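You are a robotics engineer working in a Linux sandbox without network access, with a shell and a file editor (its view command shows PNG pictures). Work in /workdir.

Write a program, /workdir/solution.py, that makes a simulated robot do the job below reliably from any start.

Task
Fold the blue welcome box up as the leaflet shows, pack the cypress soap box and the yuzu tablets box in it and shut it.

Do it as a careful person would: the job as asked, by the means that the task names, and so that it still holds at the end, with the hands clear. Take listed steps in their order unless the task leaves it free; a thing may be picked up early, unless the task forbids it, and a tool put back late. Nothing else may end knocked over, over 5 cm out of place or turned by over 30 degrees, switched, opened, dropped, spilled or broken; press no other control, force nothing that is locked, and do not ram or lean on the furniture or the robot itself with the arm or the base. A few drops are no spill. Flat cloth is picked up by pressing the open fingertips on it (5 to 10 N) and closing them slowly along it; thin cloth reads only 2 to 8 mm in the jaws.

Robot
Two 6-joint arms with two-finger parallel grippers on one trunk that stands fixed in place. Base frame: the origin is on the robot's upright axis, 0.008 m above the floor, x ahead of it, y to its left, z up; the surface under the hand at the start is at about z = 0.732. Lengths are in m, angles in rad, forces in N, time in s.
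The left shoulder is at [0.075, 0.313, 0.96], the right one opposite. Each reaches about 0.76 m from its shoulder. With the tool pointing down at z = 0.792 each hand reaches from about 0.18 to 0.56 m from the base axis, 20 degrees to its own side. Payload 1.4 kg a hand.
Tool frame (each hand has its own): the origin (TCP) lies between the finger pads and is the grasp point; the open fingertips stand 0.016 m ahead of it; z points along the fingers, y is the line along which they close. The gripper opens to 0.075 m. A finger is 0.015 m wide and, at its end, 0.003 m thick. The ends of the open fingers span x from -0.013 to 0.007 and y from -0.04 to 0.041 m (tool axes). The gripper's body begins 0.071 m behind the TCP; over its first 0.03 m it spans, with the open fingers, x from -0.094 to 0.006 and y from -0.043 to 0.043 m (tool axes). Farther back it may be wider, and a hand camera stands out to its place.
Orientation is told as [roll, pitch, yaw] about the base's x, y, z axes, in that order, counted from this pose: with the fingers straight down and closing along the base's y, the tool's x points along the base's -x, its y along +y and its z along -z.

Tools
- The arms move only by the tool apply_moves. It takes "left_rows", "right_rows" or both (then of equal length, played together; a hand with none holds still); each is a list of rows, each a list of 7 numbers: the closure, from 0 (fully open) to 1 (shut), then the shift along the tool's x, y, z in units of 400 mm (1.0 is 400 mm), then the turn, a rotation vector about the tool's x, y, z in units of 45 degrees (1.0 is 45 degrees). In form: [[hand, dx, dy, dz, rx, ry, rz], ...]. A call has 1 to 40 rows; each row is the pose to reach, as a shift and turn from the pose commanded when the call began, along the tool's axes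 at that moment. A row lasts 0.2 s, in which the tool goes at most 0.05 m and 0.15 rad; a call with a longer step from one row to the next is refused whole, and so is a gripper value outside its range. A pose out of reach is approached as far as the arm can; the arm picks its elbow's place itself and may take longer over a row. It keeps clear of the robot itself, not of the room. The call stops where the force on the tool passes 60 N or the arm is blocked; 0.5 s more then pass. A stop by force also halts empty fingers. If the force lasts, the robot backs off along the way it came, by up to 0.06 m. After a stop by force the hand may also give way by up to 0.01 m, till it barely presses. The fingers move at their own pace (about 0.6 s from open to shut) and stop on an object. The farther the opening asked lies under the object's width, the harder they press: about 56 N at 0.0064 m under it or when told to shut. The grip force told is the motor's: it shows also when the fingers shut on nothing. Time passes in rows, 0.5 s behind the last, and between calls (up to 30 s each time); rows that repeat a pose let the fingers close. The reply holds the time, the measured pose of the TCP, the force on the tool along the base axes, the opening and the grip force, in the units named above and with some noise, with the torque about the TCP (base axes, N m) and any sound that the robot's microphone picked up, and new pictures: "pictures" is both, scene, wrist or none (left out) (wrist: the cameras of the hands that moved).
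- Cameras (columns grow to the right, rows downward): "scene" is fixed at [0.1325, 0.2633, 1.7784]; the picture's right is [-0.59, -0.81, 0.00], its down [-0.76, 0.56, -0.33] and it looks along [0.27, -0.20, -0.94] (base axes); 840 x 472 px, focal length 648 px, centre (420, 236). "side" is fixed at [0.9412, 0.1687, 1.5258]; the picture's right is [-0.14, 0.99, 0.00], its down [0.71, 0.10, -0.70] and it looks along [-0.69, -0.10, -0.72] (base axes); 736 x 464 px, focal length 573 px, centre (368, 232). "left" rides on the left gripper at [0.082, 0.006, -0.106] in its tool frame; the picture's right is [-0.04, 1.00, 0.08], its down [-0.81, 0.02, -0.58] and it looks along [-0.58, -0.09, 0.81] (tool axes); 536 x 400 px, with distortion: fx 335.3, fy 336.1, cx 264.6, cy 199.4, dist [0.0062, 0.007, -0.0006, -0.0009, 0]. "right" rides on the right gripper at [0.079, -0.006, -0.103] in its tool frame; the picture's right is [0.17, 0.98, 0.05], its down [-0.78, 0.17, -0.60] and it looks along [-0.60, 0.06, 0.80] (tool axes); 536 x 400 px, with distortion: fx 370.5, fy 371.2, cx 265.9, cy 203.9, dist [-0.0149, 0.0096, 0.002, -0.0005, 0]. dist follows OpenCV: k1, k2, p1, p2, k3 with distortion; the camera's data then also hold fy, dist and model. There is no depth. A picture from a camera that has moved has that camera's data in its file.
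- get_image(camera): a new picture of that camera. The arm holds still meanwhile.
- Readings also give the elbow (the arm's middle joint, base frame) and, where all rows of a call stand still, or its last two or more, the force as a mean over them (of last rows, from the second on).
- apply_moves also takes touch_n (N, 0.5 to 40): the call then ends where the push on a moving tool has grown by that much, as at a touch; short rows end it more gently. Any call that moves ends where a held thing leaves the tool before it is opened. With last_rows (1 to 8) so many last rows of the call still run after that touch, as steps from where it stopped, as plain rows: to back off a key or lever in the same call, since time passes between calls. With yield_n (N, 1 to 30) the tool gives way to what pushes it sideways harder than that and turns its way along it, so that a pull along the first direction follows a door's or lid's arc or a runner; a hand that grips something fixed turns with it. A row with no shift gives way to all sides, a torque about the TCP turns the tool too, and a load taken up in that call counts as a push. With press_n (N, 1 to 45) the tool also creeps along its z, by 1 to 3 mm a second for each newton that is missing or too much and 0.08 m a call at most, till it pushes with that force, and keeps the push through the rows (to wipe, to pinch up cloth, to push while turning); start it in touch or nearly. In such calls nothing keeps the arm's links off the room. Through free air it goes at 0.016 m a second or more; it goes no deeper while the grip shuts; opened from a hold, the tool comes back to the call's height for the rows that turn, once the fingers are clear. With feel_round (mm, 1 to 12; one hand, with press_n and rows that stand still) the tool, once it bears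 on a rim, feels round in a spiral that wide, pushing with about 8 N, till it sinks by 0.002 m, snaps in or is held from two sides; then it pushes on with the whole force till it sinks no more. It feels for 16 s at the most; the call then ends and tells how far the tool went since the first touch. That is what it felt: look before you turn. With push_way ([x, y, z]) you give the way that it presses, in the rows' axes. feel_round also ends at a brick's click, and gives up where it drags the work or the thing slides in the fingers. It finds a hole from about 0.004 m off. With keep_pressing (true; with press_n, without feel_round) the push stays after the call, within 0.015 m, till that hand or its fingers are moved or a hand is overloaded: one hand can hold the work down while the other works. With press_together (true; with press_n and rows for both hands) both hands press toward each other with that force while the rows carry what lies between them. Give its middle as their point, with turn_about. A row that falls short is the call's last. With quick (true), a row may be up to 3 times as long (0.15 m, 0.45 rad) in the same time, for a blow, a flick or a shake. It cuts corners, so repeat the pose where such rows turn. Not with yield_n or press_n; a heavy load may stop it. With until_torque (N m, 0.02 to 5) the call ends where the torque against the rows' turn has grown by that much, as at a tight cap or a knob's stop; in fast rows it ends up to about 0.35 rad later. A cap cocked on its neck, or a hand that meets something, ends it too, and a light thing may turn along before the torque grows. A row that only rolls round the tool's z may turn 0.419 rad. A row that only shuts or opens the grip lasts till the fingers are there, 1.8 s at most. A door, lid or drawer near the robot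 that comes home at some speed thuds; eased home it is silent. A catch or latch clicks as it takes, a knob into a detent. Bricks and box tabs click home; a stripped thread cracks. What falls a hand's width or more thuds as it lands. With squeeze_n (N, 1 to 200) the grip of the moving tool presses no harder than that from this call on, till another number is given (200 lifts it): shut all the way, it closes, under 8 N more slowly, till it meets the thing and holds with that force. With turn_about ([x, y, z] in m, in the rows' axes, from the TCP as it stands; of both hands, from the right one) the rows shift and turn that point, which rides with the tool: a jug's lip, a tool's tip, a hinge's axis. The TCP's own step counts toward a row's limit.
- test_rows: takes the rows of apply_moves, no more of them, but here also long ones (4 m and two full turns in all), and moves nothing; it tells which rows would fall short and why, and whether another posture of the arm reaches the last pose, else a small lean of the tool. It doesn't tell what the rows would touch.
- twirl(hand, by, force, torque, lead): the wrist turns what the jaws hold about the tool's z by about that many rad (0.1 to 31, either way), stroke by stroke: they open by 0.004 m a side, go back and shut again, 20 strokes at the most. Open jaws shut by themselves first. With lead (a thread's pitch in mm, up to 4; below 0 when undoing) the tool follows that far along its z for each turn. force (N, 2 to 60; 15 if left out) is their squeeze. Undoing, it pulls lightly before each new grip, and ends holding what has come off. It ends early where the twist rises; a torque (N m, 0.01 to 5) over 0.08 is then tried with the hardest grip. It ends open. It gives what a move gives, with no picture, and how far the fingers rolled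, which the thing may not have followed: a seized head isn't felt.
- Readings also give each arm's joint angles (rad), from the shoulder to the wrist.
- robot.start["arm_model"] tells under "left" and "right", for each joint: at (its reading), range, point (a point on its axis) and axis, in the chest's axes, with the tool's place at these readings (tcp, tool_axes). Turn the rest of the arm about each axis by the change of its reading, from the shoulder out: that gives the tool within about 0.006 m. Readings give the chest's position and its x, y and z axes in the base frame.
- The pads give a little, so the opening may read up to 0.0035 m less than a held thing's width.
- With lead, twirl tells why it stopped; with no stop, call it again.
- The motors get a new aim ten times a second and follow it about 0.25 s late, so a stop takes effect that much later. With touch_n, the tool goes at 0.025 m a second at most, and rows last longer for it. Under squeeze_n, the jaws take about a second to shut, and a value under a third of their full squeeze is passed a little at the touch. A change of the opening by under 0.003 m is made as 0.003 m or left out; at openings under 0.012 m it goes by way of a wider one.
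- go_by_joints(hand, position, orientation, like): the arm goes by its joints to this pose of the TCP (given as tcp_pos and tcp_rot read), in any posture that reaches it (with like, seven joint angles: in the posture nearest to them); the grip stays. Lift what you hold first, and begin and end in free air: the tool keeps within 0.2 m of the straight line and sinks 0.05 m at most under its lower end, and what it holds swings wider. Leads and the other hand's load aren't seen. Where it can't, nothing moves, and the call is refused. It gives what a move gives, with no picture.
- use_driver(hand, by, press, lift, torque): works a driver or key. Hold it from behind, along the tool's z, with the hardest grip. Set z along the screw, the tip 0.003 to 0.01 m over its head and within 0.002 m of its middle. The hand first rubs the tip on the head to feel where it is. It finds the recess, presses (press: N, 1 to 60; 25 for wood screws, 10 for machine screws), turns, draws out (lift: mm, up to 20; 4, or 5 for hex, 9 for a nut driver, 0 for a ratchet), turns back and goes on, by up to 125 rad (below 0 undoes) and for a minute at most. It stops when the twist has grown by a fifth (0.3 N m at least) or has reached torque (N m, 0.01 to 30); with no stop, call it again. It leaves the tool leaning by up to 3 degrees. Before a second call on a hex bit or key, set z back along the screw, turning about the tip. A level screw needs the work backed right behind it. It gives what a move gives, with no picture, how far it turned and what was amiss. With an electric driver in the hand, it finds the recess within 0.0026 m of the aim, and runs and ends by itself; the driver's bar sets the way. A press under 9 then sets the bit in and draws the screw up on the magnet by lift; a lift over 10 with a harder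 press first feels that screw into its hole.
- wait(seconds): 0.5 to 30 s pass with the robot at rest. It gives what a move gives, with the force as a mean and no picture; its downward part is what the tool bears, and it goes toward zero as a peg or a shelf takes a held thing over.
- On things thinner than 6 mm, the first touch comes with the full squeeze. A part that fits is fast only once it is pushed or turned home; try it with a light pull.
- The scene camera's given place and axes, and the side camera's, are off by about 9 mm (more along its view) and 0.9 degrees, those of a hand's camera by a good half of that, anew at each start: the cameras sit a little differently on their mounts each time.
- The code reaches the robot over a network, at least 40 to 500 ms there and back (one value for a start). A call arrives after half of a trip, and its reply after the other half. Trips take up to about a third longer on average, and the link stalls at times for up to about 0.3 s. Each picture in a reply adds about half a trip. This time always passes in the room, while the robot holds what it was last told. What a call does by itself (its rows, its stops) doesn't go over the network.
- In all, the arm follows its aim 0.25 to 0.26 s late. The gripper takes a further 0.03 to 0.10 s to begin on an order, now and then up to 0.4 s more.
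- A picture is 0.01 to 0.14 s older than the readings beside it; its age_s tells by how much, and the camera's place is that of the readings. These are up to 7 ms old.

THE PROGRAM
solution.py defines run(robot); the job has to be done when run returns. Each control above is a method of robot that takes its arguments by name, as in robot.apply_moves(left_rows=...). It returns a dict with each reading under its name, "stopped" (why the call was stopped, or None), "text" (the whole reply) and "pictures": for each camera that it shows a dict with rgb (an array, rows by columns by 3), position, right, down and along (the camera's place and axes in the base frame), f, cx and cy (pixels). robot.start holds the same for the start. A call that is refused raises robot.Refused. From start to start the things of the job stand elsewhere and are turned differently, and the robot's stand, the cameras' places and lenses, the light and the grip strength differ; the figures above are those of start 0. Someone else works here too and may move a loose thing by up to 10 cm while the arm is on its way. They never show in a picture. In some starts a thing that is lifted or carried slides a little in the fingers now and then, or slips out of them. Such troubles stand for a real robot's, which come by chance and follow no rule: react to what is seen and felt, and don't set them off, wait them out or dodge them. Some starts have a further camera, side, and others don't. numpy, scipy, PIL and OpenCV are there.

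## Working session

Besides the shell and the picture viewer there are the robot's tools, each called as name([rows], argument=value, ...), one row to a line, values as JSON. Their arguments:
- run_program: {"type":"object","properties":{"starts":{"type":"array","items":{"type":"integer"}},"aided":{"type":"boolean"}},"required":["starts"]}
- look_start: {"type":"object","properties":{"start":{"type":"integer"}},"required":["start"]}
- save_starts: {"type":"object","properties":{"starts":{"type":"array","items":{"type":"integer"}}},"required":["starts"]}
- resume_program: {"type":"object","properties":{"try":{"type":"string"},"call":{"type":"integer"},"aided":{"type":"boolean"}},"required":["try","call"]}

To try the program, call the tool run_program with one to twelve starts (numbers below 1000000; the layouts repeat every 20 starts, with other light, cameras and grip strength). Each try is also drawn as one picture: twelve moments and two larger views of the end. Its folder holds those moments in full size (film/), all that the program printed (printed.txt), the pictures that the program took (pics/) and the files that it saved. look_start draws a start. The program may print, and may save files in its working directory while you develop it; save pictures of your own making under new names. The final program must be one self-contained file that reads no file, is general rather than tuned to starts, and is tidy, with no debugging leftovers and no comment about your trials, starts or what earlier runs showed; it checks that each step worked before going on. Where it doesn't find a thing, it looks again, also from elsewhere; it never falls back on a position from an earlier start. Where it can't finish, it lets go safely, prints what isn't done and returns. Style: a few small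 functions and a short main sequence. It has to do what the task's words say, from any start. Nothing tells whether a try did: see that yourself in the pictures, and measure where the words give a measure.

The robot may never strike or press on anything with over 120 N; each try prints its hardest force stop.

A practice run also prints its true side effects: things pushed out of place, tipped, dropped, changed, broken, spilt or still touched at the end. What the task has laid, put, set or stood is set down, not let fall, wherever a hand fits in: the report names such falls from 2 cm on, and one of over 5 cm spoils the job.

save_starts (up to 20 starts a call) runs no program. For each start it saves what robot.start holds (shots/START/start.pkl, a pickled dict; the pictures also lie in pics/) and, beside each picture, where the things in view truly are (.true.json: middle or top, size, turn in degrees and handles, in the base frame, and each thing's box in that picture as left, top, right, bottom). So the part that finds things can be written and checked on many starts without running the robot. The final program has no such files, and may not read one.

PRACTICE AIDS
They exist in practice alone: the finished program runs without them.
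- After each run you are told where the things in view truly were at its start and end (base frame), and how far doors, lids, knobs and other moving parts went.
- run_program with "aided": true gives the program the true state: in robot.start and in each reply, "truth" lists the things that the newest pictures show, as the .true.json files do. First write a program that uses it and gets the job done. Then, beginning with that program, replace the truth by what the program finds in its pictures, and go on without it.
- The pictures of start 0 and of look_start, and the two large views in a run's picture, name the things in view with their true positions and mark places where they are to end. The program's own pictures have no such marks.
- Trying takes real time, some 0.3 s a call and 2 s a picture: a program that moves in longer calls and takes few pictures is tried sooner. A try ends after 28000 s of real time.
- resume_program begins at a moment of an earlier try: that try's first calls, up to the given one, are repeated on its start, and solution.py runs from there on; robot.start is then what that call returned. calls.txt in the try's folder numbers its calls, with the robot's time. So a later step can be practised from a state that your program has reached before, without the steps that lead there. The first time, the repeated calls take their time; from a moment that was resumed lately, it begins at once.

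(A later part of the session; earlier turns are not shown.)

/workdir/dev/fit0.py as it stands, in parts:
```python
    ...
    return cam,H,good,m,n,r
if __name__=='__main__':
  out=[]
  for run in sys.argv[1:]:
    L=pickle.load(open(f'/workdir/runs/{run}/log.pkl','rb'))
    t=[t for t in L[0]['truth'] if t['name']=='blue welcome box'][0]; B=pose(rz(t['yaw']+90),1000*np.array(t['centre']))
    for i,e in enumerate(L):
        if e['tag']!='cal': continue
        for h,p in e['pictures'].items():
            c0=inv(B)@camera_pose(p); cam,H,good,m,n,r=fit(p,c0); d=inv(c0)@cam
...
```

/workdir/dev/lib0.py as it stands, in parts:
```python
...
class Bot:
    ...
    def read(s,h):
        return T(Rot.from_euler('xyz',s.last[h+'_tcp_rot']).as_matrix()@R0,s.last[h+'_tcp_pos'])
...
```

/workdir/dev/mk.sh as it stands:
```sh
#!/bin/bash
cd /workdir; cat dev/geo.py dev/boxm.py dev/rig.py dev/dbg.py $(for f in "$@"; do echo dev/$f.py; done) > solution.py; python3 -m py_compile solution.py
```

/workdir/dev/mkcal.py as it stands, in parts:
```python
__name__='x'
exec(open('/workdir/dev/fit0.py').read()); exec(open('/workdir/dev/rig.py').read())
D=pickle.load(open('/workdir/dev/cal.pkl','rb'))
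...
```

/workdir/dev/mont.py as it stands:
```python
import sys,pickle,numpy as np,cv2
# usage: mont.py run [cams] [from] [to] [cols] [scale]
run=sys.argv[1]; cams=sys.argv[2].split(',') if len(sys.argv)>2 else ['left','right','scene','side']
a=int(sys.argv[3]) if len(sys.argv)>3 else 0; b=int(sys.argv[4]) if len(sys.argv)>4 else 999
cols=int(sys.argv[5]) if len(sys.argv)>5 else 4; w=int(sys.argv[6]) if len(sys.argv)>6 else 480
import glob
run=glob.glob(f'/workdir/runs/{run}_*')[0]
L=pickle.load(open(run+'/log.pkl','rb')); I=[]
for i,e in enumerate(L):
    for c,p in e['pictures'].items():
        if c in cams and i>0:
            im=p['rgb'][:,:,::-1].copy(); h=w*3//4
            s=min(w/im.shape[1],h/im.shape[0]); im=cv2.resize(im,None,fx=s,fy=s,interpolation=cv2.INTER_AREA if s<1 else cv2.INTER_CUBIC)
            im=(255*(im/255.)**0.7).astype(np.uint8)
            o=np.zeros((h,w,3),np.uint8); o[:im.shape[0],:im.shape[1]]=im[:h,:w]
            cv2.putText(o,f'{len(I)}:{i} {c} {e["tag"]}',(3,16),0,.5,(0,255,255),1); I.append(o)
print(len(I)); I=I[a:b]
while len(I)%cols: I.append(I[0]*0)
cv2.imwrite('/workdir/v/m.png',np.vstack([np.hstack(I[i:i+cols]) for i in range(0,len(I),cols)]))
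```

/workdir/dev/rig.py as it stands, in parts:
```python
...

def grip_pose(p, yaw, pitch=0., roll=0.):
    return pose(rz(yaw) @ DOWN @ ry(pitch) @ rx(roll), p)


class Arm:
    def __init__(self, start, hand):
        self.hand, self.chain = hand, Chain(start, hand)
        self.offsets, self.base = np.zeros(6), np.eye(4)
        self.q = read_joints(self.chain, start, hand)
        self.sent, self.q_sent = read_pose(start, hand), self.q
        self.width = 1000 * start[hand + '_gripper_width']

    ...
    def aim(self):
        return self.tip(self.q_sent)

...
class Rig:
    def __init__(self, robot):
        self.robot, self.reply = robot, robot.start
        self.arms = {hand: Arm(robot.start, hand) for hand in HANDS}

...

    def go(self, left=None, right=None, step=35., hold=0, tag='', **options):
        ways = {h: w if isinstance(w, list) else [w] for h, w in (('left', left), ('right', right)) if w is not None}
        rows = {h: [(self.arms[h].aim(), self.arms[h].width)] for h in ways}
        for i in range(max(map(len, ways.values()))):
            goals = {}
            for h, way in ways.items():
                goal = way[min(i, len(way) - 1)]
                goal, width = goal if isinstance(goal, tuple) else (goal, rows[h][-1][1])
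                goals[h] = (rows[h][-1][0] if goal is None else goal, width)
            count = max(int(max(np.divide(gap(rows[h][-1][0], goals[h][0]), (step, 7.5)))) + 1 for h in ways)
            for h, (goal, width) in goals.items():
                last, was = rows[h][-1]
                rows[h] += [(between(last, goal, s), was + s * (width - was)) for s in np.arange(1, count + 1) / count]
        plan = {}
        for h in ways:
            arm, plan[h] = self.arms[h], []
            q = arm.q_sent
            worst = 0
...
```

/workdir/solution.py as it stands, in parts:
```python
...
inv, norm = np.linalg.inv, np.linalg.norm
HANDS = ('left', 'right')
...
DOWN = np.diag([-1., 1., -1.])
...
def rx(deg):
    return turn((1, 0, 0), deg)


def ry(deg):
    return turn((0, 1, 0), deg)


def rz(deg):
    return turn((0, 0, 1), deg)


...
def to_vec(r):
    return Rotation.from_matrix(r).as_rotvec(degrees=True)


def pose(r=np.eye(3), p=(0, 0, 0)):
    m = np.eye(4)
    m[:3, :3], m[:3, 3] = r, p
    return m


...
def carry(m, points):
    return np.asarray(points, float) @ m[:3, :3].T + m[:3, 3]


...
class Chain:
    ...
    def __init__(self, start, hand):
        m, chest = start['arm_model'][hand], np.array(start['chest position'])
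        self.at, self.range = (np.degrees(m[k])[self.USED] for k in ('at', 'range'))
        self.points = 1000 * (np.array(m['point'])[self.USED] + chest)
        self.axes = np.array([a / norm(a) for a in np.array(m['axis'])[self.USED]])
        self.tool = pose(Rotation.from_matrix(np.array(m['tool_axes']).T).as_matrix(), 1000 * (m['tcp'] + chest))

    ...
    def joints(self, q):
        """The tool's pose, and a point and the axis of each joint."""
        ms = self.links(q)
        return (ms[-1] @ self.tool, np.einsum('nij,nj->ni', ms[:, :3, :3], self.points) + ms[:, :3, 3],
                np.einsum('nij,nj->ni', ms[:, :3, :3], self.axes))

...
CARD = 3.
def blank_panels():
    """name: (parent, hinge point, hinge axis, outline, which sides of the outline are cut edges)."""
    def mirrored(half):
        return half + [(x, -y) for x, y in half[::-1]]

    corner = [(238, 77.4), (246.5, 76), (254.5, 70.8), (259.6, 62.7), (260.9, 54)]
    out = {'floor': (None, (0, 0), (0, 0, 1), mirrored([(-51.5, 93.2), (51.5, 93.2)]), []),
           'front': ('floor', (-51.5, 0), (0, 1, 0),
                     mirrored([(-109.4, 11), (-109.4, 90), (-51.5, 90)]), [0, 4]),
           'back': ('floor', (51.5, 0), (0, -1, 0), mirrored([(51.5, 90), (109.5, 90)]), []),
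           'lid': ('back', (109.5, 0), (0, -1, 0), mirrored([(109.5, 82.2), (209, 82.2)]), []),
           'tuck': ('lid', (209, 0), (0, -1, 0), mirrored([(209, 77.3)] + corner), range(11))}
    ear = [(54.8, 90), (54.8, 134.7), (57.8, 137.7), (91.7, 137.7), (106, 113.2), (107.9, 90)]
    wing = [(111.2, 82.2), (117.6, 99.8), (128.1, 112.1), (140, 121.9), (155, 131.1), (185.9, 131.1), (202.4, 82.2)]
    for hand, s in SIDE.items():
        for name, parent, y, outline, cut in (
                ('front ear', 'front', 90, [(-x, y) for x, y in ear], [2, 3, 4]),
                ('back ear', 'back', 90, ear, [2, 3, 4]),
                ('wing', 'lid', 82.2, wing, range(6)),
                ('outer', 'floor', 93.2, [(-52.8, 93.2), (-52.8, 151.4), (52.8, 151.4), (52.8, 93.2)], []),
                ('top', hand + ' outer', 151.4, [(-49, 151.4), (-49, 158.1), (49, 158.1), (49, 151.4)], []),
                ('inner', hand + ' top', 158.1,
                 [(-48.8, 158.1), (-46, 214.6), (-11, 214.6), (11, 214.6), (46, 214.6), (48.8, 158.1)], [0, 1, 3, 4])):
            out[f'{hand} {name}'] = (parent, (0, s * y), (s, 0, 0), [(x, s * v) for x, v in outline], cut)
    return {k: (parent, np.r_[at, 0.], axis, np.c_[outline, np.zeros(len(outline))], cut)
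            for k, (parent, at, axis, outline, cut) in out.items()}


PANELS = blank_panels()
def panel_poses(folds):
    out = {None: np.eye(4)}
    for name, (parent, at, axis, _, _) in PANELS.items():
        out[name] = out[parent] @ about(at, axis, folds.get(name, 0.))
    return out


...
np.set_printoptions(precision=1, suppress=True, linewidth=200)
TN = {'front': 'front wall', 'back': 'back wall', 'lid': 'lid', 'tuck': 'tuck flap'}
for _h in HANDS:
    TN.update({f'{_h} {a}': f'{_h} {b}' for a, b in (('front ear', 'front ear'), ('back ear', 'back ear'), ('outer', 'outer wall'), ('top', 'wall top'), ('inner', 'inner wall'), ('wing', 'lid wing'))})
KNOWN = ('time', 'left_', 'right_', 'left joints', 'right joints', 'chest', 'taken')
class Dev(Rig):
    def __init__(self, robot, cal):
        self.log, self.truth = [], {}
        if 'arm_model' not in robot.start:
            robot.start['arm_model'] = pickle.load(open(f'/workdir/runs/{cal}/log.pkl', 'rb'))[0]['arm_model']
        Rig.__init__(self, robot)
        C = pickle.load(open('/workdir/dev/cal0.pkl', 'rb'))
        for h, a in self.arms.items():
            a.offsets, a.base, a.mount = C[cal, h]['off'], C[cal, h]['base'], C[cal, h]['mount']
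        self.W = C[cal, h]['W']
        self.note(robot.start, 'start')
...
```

View /workdir/v/m.png

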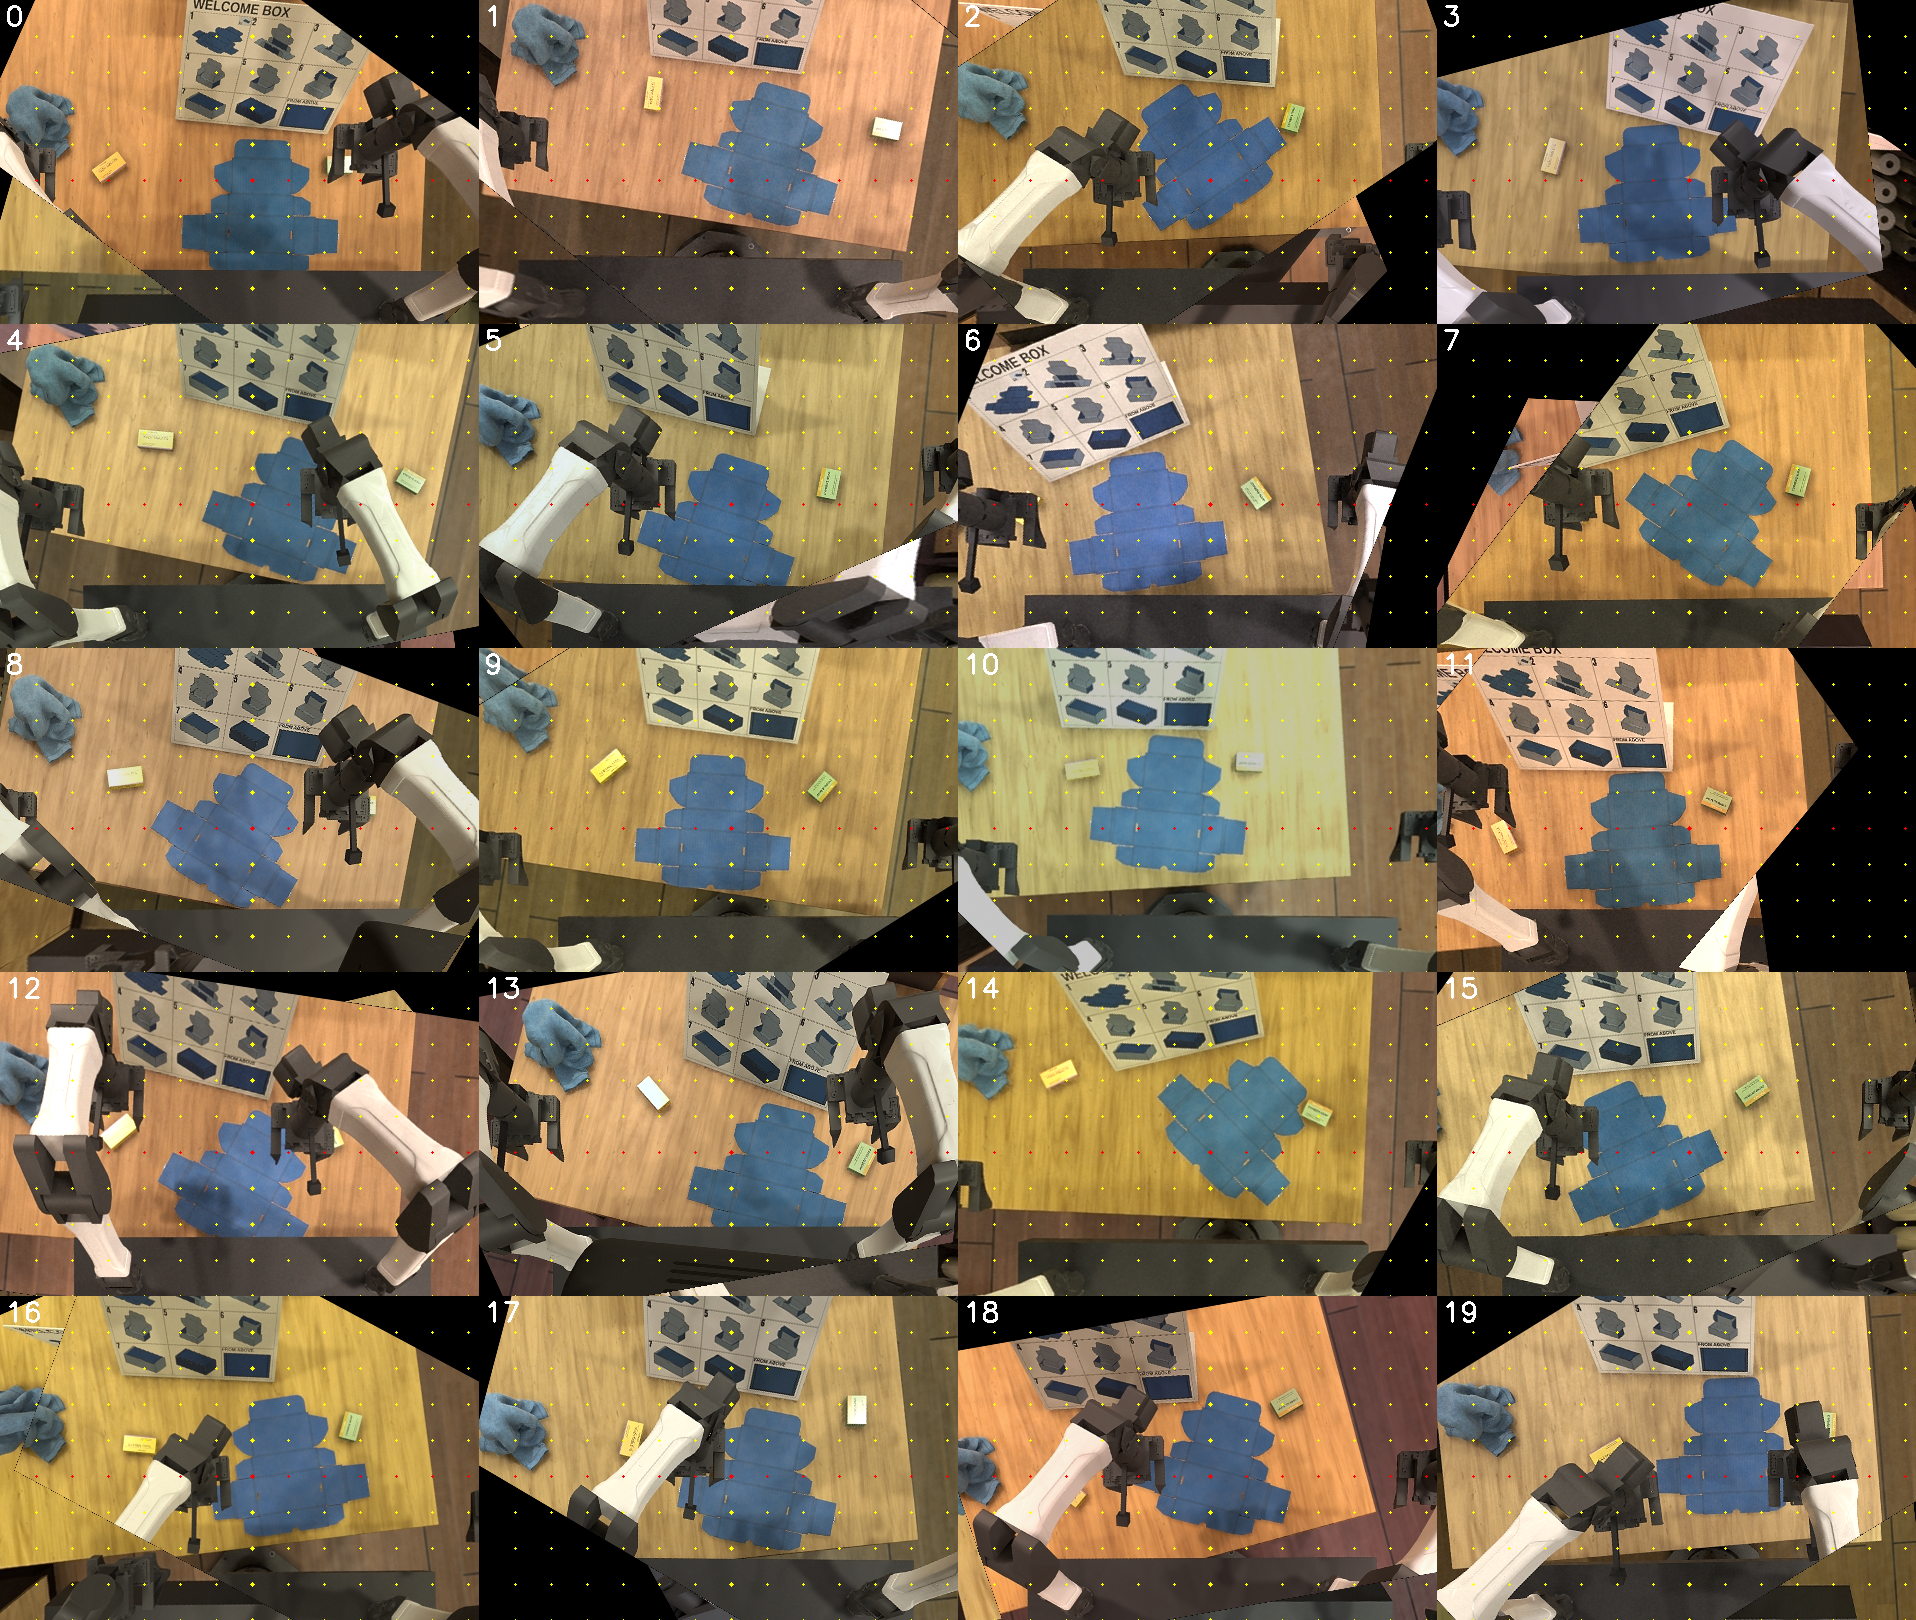

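```bash
cd /workdir
cat > dev/view.py <<'E'
import sys,glob
for f in('geo','boxm','rig','dbg'): exec(open(f'/workdir/dev/{f}.py').read())
from scipy.spatial import ConvexHull
def boxp(x,y,z): return np.array([(a,b,c) for a in x for b in y for c in z],float)
def cyl(a,b,r):
    a,b=np.array(a,float),np.array(b,float); d=(b-a)/norm(b-a); u=np.cross(d,[.3,.5,.81]); u/=norm(u); v=np.cross(d,u)
    return np.array([e+r*(u*np.cos(t)+v*np.sin(t)) for e in(a,b) for t in np.arange(10)*np.pi/5])
def hand_parts(w):
    P=[]
    for s in(1,-1):
        sec=[(0,-5,1.7),(26,-31,6),(45,-50,14.5),(54,-62,18.5),(66,-90,23.7),(82,-90,23.7)]
        for a,b in zip(sec,sec[1:]): P.append(np.vstack([boxp((x,6.5),(s*w/2,s*(w/2+t)),(-h,)) for h,x,t in(a,b)]))
    return P+[boxp((-94,6),(-41,41),(-84,-104)),cyl((-44,0,-104),(-44,0,-215),29),boxp((-20,90),(-4,4),(-131,-139)),boxp((75,105),(-18,18),(-118,-150))]
def arm_parts(arm,q,w):
    tip=arm.tip(q); _,p,ax=arm.chain.joints(q+arm.offsets); p=carry(arm.base,p); a=arm.base[:3,:3]@ax[4]; c=carry(tip,(-44,0,-186)); a=a*np.sign(a@(p[4]-c))
    return [carry(tip,x) for x in hand_parts(w)]+[cyl(c+30*a,c+92*a,31),cyl(c,p[3],28),cyl(p[3],p[2],28)]
def box_parts(B,folds):
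    M=panel_poses(folds)
    return {k:carry(B@pose(p=(0,0,1.5))@M[k],np.vstack([v[3]+[0,0,1.5],v[3]-[0,0,1.5]])) for k,v in PANELS.items()}
def draw(parts,az,el,size=(400,330),sc=.95,ctr=(10,0,85),text=''):
    R=(rz(az)@ry(el)); d,r,u=R[:,0],-R[:,1],R[:,2]; W,H=size
    im=np.full((H,W,3),235,np.uint8); zb=np.full((H,W),1e9)
    for pts,col in parts:
        q=np.stack([(pts-ctr)@r*sc+W/2,H/2-(pts-ctr)@u*sc,(pts-ctr)@d],1); h=ConvexHull(q)
        for tri,eq in zip(h.simplices,h.equations):
            if eq[2]>-1e-3: continue
            t=q[tri,:2]; x0,y0=np.maximum(t.min(0).astype(int),0); x1,y1=np.minimum(t.max(0).astype(int)+2,(W,H))
            if x1<=x0 or y1<=y0: continue
            m=np.zeros((y1-y0,x1-x0),np.uint8); cv2.fillConvexPoly(m,np.round((t-(x0,y0))*16).astype(np.int32),1,shift=4)
            X,Y=np.meshgrid(np.arange(x0,x1),np.arange(y0,y1)); z=np.clip(-(eq[0]*X+eq[1]*Y+eq[3])/eq[2],q[tri,2].min(),q[tri,2].max()); m=(m>0)&(z<zb[y0:y1,x0:x1])
            zb[y0:y1,x0:x1][m]=z[m]; im[y0:y1,x0:x1][m]=np.array(col)*(.62+.38*(eq[:3]@[-.4,-.6,-.69]))
    e=np.abs(cv2.Laplacian(np.minimum(zb,2000),cv2.CV_64F))>8; im[e]=im[e]*.55
    cv2.putText(im,text,(3,14),0,.45,(0,0,200),1); return im
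def scene(arms,qs,ws,B,folds,F=np.eye(4)):
    P=[(carry(inv(F),x),(120,230,150) if h=='left' else (140,170,255)) for h in HANDS for x in arm_parts(arms[h],qs[h],ws[h])]
    for k,x in box_parts(B,folds).items(): P.append((carry(inv(F),x),(255,210,120) if 'ear' in k or 'wing' in k or k=='tuck' else (255,150,90)))
    return P
VIEWS={'o':(35,30),'p':(-35,30),'f':(0,1),'s':(90,1),'t':(0,89),'l':(-90,1),'b':(150,30)}
if __name__=='__main__':
    run=sorted(glob.glob(f'/workdir/runs/{sys.argv[1]}*'))[0]; L=pickle.load(open(run+'/log.pkl','rb')); vs=sys.argv[3] if len(sys.argv)>3 else 'os'
    sc=float(sys.argv[4]) if len(sys.argv)>4 else .95; ctr=eval(sys.argv[5]) if len(sys.argv)>5 else (10,0,85)
    O=[]
    for i in map(int,sys.argv[2].split(',')):
        e=L[i]; arms={h:Arm(L[0],h) for h in HANDS}
        for h in HANDS: arms[h].offsets,arms[h].base=e['cal'][h][:2]
        P=scene(arms,e['qs'],e['ws'],e['tbox'],e['tfolds'],e['frame'])
        O+=[draw(P,*VIEWS[v],sc=sc,ctr=ctr,text=f"{i} {e['tag']}") for v in vs]
    n=3 if len(vs)==3 else 4
    while len(O)%n and len(O)>n: O.append(O[0]*0)
    cv2.imwrite('/workdir/v/m.png',np.vstack([np.hstack(O[i:i+n]) for i in range(0,len(O),n)]))
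E
python3 - <<'E'
s=open('/workdir/dev/rig.py').read()
s=s.replace("""def grip_pose(p, yaw, pitch=0., roll=0.):
    return pose(rz(yaw) @ DOWN @ ry(pitch) @ rx(roll), p)
""","""MIRROR = np.diag([1., -1., 1., 1.])
OTHER = {'left': 'right', 'right': 'left'}


def at(x, y, z, yaw=-90., out=0., back=0., width=0., spot=(0, 0, 0)):
    return pose(ry(-back) @ rx(-out) @ rz(yaw) @ DOWN, (x, y, z)) @ pose(p=-np.array(spot, float)), width


def cos(deg):
    return np.cos(np.radians(deg))


def sin(deg):
    return np.sin(np.radians(deg))
""")
s=s.replace("""                goal = way[min(i, len(way) - 1)]
                goal, width = goal if isinstance(goal, tuple) else (goal, rows[h][-1][1])
                goals[h] = (rows[h][-1][0] if goal is None else goal, width)
""","""                goal, width = way[min(i, len(way) - 1)]
                goals[h] = (self.frame @ (goal if h == 'left' else MIRROR @ goal @ MIRROR), width)
""")
s=s.replace("        self.robot, self.reply = robot, robot.start\n","        self.robot, self.reply, self.frame = robot, robot.start, np.eye(4)\n")
s=s.replace("""    def go(self,""","""    def own(self, hand, m):
        m = inv(self.frame) @ m
        return m if hand == 'left' else MIRROR @ m @ MIRROR

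    def here(self, hand, shift=(0, 0, 0), width=None):
        arm = self.arms[hand]
        return pose(p=shift) @ self.own(hand, arm.aim()), arm.width if width is None else width

    def go(self,""")
open('/workdir/dev/rig.py','w').write(s)
E
cat > dev/dbg.py <<'E'

import pickle, time, glob
np.set_printoptions(precision=1, suppress=True, linewidth=200)
TN = {'front': 'front wall', 'back': 'back wall', 'lid': 'lid', 'tuck': 'tuck flap'}
for _h in HANDS:
    TN.update({f'{_h} {a}': f'{_h} {b}' for a, b in (('front ear', 'front ear'), ('back ear', 'back ear'), ('outer', 'outer wall'), ('top', 'wall top'), ('inner', 'inner wall'), ('wing', 'lid wing'))})
KNOWN = ('time', 'left_', 'right_', 'left joints', 'right joints', 'chest', 'taken')
def ints(v): return ','.join(str(int(round(x))) for x in v)
def short(k): return ''.join(w[0] for w in k.split()) if ' ' in k else k
class Dev(Rig):
    moved = HANDS
    def __init__(self, robot, cal, prev=None):
        self.log, self.truth, self.shown, self.n0 = [], {}, {}, 0
        if 'arm_model' not in robot.start:
            robot.start['arm_model'] = pickle.load(open(f'/workdir/runs/{cal}/log.pkl', 'rb'))[0]['arm_model']
        Rig.__init__(self, robot)
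        C = pickle.load(open('/workdir/dev/cal0.pkl', 'rb'))
        for h, a in self.arms.items():
            a.offsets, a.base, a.mount = C[cal, h]['off'], C[cal, h]['base'], C[cal, h]['mount']
        self.W = C[cal, h]['W']
        if prev:
            L = pickle.load(open(glob.glob(f'/workdir/runs/{prev}*')[0] + '/log.pkl', 'rb'))
            e = min((e for e in L if 'time' in e), key=lambda e: abs(e['time'] - robot.start['time']))
            self.frame, self.truth, self.n0 = e['frame'], e['alltruth'], e['n']
            for h, a in self.arms.items(): a.q_sent, a.sent, a.width = e['sent'][h]
        self.note(robot.start, 'start')
    def note(self, reply, tag=''):
        Rig.note(self, reply)
        self.fresh = set()
        for t in reply.get('truth') or []:
            self.truth[t['name']] = t; self.fresh.add(t['name'])
        for l in reply['text'].split('\n'):
            if not l.startswith(KNOWN): print('  !', len(self.log), tag, l.replace('out of reach, approached as far as the arm can', '')[:150])
        A = self.arms
        self.log.append(dict(reply, pictures=reply.get('pictures') or {}, tag=tag, n=self.n0 + len(self.log), frame=self.frame, alltruth=dict(self.truth), tbox=self.box(), tfolds=self.folds(),
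                             qs={h: A[h].q for h in A}, ws={h: 1000 * self.reply[h + '_gripper_width'] for h in A}, cal={h: (A[h].offsets, A[h].base, A[h].mount) for h in A}, sent={h: (A[h].q_sent, A[h].sent, A[h].width) for h in A}))
        return reply
    def go(self, left=None, right=None, **k):
        self.moved = [h for h, w in (('left', left), ('right', right)) if w is not None]
        o = Rig.go(self, left, right, **k)
        if k.get('tag'): self.show(k['tag'])
        return o
    def folds(self):
        return {k: self.truth.get('blue welcome box ' + v, {}).get('now', 0.) for k, v in TN.items()}
    def box(self):
        t = self.truth['blue welcome box']
        return self.W @ pose(rz(t['yaw'] + 90), 1000 * np.array(t['centre']) - [0, 0, 1.5])
    def locate(self):
        self.frame = self.box(); self.frame[2, 3] = 0
    def show(self, tag, *cams):
        fr = set(self.fresh)
        for c in cams:
            self.note(self.robot.get_image(camera=c), tag); fr |= self.fresh
        f = self.folds(); b = inv(self.frame) @ self.box()
        ch = {k: v for k, v in f.items() if abs(v - self.shown.get(k, 0)) > 1.5}; self.shown.update(ch)
        s = ' '.join(f"{short(k)}={v:.0f}" for k, v in ch.items())
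        e = ' '.join(f"{h[0]} {ints(self.own(h, a.tip())[:3, 3])} e{ints((self.own(h, a.tip()) - self.own(h, a.aim()))[:3, 3])}" + (f" w{1000 * self.reply[h + '_gripper_width']:.0f}" if abs(1000 * self.reply[h + '_gripper_width'] - a.width) > 2 else '') for h, a in self.arms.items() if h in self.moved)
        bb = [*b[:3, 3], to_vec(b[:3, :3])[2], self.truth['blue welcome box']['tilt']]
        print(f"#{len(self.log) - 1} {tag}: {s} |{' box ' + ints(bb) if max(map(abs, bb)) > 1.5 else ''}| {e}")
    def save(self):
        print('n0', self.n0, {short(k): round(v) for k, v in self.folds().items()})
        pickle.dump(self.log, open('log.pkl', 'wb'))
E
cat > dev/steps.py <<'E'

CORNER = (6.5, 0, 0)
PARK = at(0, 230, 170, out=20)


def move(r, hand, way, **k):
    return r.go(**{hand: way}, **k)


def hold(r, hand, x, y, out=35, push=12, width=60):
    move(r, hand, [at(x, y + 40, 80, out=out, width=width, spot=CORNER), at(x, y, 14, out=out, width=width, spot=CORNER)])
    move(r, hand, at(x, y, CARD - push, out=out, width=width, spot=CORNER), step=6)


def let_go(r, hand):
    move(r, hand, [r.here(hand, (0, 0, 25)), r.here(hand, (0, 40, 100))], step=20)


def wing_edge(a, radius, drop=0., y=98, out=20):
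    return at(51.5 + radius * cos(a), y, radius * sin(a) - drop, yaw=-72, out=out, spot=CORNER)


def raise_lid(r, hand):
    hold(r, OTHER[hand], -5, 30)
    move(r, hand, [wing_edge(0, 153, -80, 100), wing_edge(0, 153, -10, 100)])
    move(r, hand, wing_edge(0, 153, 1, 100), step=4, tag='down')
    move(r, hand, wing_edge(0, 137, 1, 95), step=4, tag='press')
    for a in (15, 30, 45, 60, 75, 90):
        move(r, hand, [wing_edge(b, 137, 1, 95) for b in (a - 7.5, a)], step=8, tag=f'lift{a}')
    move(r, hand, [wing_edge(a, 137, 1, 95) for a in (75, 60, 45)] + [wing_edge(45, 170, 1, 110), at(120, 220, 150, out=20)], tag='off')
    let_go(r, OTHER[hand])


def slide(r, goal):
    way = lambda z: at(0, 125, z, out=25, width=50, spot=CORNER)
    r.go([way(80), way(14)], [way(80), way(14)])
    r.go(way(-3), way(-3), step=6, tag='press')
    r.frame = goal
    r.go(way(-3), way(-3), step=10, tag='slid')
    r.go([way(15), way(80)], [way(15), way(80)], step=15, tag='up')
E
cat > dev/e4.py <<'E'

def run(robot):
    r=Dev(robot,'005_start9')
    try:
        r.go(PARK,PARK,squeeze_n=12); r.show('park','scene')
        slide(r,r.W@pose(p=(315,0,747.5))); r.locate()
        r.go(PARK,PARK)
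        raise_lid(r,'right'); r.locate()
        slide(r,r.W@pose(p=(360,0,747.5))); r.locate()
        r.go(PARK,PARK,tag='park')
    finally: r.save()
E
dev/mk.sh steps e4
```

```text
(no output)
```

run_program(starts=[9], aided=true)

```text
start 9: the program ran to its end; ended at 48 s after 25 calls; force stops 0; side effects: none; picture: runs/011_start9/film.png
truly, at the start (base frame, m): blue welcome box middle [0.345, 0.054, 0.749], turned -93.0 degrees; cypress soap box middle [0.515, -0.247, 0.757], turned 140.0 degrees; blue welcome box inside top [0.349, 0.054, 0.751], turned -93.0 degrees; yuzu tablets box middle [0.573, 0.34, 0.756], turned 129.0 degrees; blue welcome box left inner wall middle [0.356, 0.24, 0.749], turned to -0.0 degrees (shut 90.0, open 0.0); blue welcome box right inner wall middle [0.334, -0.132, 0.749], turned to -0.0 degrees (shut 90.0, open 0.0); blue welcome box left wall top middle [0.354, 0.208, 0.749], turned to -0.0 degrees (shut 90.0, open 0.0); blue welcome box right wall top middle [0.336, -0.101, 0.749], turned to -0.0 degrees (shut 90.0, open 0.0); blue welcome box left front ear middle [0.273, 0.171, 0.749], turned to -0.0 degrees (shut 90.0, open 0.0); blue welcome box left outer wall middle [0.352, 0.176, 0.749], turned to -0.0 degrees (shut 90.0, open 0.0); blue welcome box right outer wall middle [0.338, -0.068, 0.749], turned to -0.0 degrees (shut 90.0, open 0.0); blue welcome box right front ear middle [0.26, -0.054, 0.749], turned to -0.0 degrees (shut 90.0, open 0.0); blue welcome box right back ear middle [0.418, -0.063, 0.749], turned to 0.0 degrees (shut 90.0, open 0.0); blue welcome box left back ear middle [0.431, 0.161, 0.749], turned to 0.0 degrees (shut 90.0, open 0.0)
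truly, at the end (base frame, m): blue welcome box middle [0.355, 0.001, 0.749], turned -90.0 degrees; cypress soap box middle [0.515, -0.247, 0.757], turned 140.0 degrees; blue welcome box inside top [0.359, 0.001, 0.751], turned -90.0 degrees; yuzu tablets box middle [0.573, 0.34, 0.756], turned 129.0 degrees; blue welcome box right inner wall middle [0.356, -0.185, 0.749], turned to -0.0 degrees (shut 90.0, open 0.0); blue welcome box left inner wall middle [0.354, 0.187, 0.749], turned to -0.0 degrees (shut 90.0, open 0.0); blue welcome box right wall top middle [0.356, -0.154, 0.749], turned to 0.1 degrees (shut 90.0, open 0.0); blue welcome box left wall top middle [0.354, 0.156, 0.749], turned to 0.1 degrees (shut 90.0, open 0.0); blue welcome box right outer wall middle [0.356, -0.121, 0.749], turned to -0.0 degrees (shut 90.0, open 0.0); blue welcome box left outer wall middle [0.354, 0.124, 0.749], turned to 0.0 degrees (shut 90.0, open 0.0); blue welcome box right front ear middle [0.277, -0.112, 0.749], turned to 0.0 degrees (shut 90.0, open 0.0); blue welcome box left back ear middle [0.433, 0.114, 0.749], turned to 0.0 degrees (shut 90.0, open 0.0); blue welcome box left front ear middle [0.275, 0.113, 0.749], turned to 0.0 degrees (shut 90.0, open 0.0); blue welcome box right back ear middle [0.435, -0.111, 0.749], turned to 0.0 degrees (shut 90.0, open 0.0); blue welcome box left lid wing middle [0.514, 0.105, 0.749], turned to 0.0 degrees (shut 90.0, open 0.0); blue welcome box right lid wing middle [0.515, -0.101, 0.75], turned to 1.3 degrees (shut 90.0, open 0.0)
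truly, parts that move: blue welcome box left inner wall turns from 90 (shut) to 0 (open) degrees: -0 at the start, -0 to -0 on the way, -0 at the end; blue welcome box right inner wall turns from 90 (shut) to 0 (open) degrees: -0 at the start, -0 to -0 on the way, -0 at the end; blue welcome box left wall top turns from 90 (shut) to 0 (open) degrees: -0 at the start, -0 to 0.1 on the way, 0.1 at the end; blue welcome box right wall top turns from 90 (shut) to 0 (open) degrees: -0 at the start, -0 to 0.1 on the way, 0.1 at the end; blue welcome box left front ear turns from 90 (shut) to 0 (open) degrees: -0 at the start, -0 to -0 on the way, 0 at the end; blue welcome box left outer wall turns from 90 (shut) to 0 (open) degrees: -0 at the start, -0 to -0 on the way, 0 at the end; blue welcome box right outer wall turns from 90 (shut) to 0 (open) degrees: -0 at the start, -0 to -0 on the way, -0 at the end; blue welcome box right front ear turns from 90 (shut) to 0 (open) degrees: -0 at the start, -0 to -0 on the way, 0 at the end
#2 park:  || l -1,231,171 e-1,1,1 w18 r -1,231,169 e-1,1,-1 w18
#4 press:  || l 2,120,5 e2,1,5 r 0,120,6 e0,1,6
#5 slid:  | box 11,10,0,-1,0| l 11,123,6 e11,4,6 r 10,110,7 e10,-9,7
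#6 up:  | box 9,8,0,-1,0| l -1,120,80 e-1,0,-3 r -2,118,80 e-2,-1,-2
#11 down:  | box 3,-5,0,1,0| r 209,95,5 e2,1,4
#12 press:  | box 3,-5,0,1,0| r 205,94,3 e15,4,2
#13 lift15:  | box 2,-5,0,0,0| r 191,92,33 e5,3,-4
#14 lift30:  | box 2,-5,0,0,0| r 173,91,67 e1,2,-3
#15 lift45:  | box 2,-5,0,0,0| r 152,91,96 e1,2,-2
#16 lift60:  | box 2,-5,0,0,0| r 121,90,116 e-1,1,-3
#17 lift75:  | box 2,-5,0,0,0| r 90,90,132 e1,0,-1
#18 lift90:  | box 2,-5,0,0,0| r 53,90,136 e-1,1,-2
#19 off:  | box 2,-6,0,0,0| r 120,219,148 e0,-1,-2
#22 press:  || l 0,118,5 e0,-1,5 r 2,118,6 e2,-1,6
#23 slid:  | box -5,1,0,0,0| l -2,118,5 e-2,-1,5 r 0,117,6 e0,-2,6
#24 up:  | box -5,1,0,0,0| l -2,120,80 e-2,1,-3 r -3,117,81 e-3,-2,-2
#25 park:  || l 0,229,169 e0,-1,-1 w27 r -1,229,169 e-1,-1,-1 w26
n0 0 {'front': 0, 'back': 0, 'lid': 0, 'tuck': 0, 'lfe': 0, 'lbe': 0, 'lo': 0, 'lt': 0, 'li': 0, 'lw': 0, 'rfe': 0, 'rbe': 0, 'ro': 0, 'rt': 0, 'ri': 0, 'rw': 1}
```

```bash
cd /workdir && ls dev runs && cat dev/mk.sh
```

```text
dev:
boxm.py
cal.pkl
cal0.pkl
dbg.py
e1.py
e2.py
e3.py
e4.py
fit0.py
geo.py
kin.py
lib0.py
mk.sh
mkcal.py
mont.py
rig.py
steps.py
t.py
view.py

runs:
003_start9
004_start9
005_start18
005_start9
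006_start9
007_start9
008_start9
009_start9
010_start9
011_start9
#!/bin/bash
cd /workdir; cat dev/geo.py dev/boxm.py dev/rig.py dev/dbg.py $(for f in "$@"; do echo dev/$f.py; done) > solution.py; python3 -m py_compile solution.py
```

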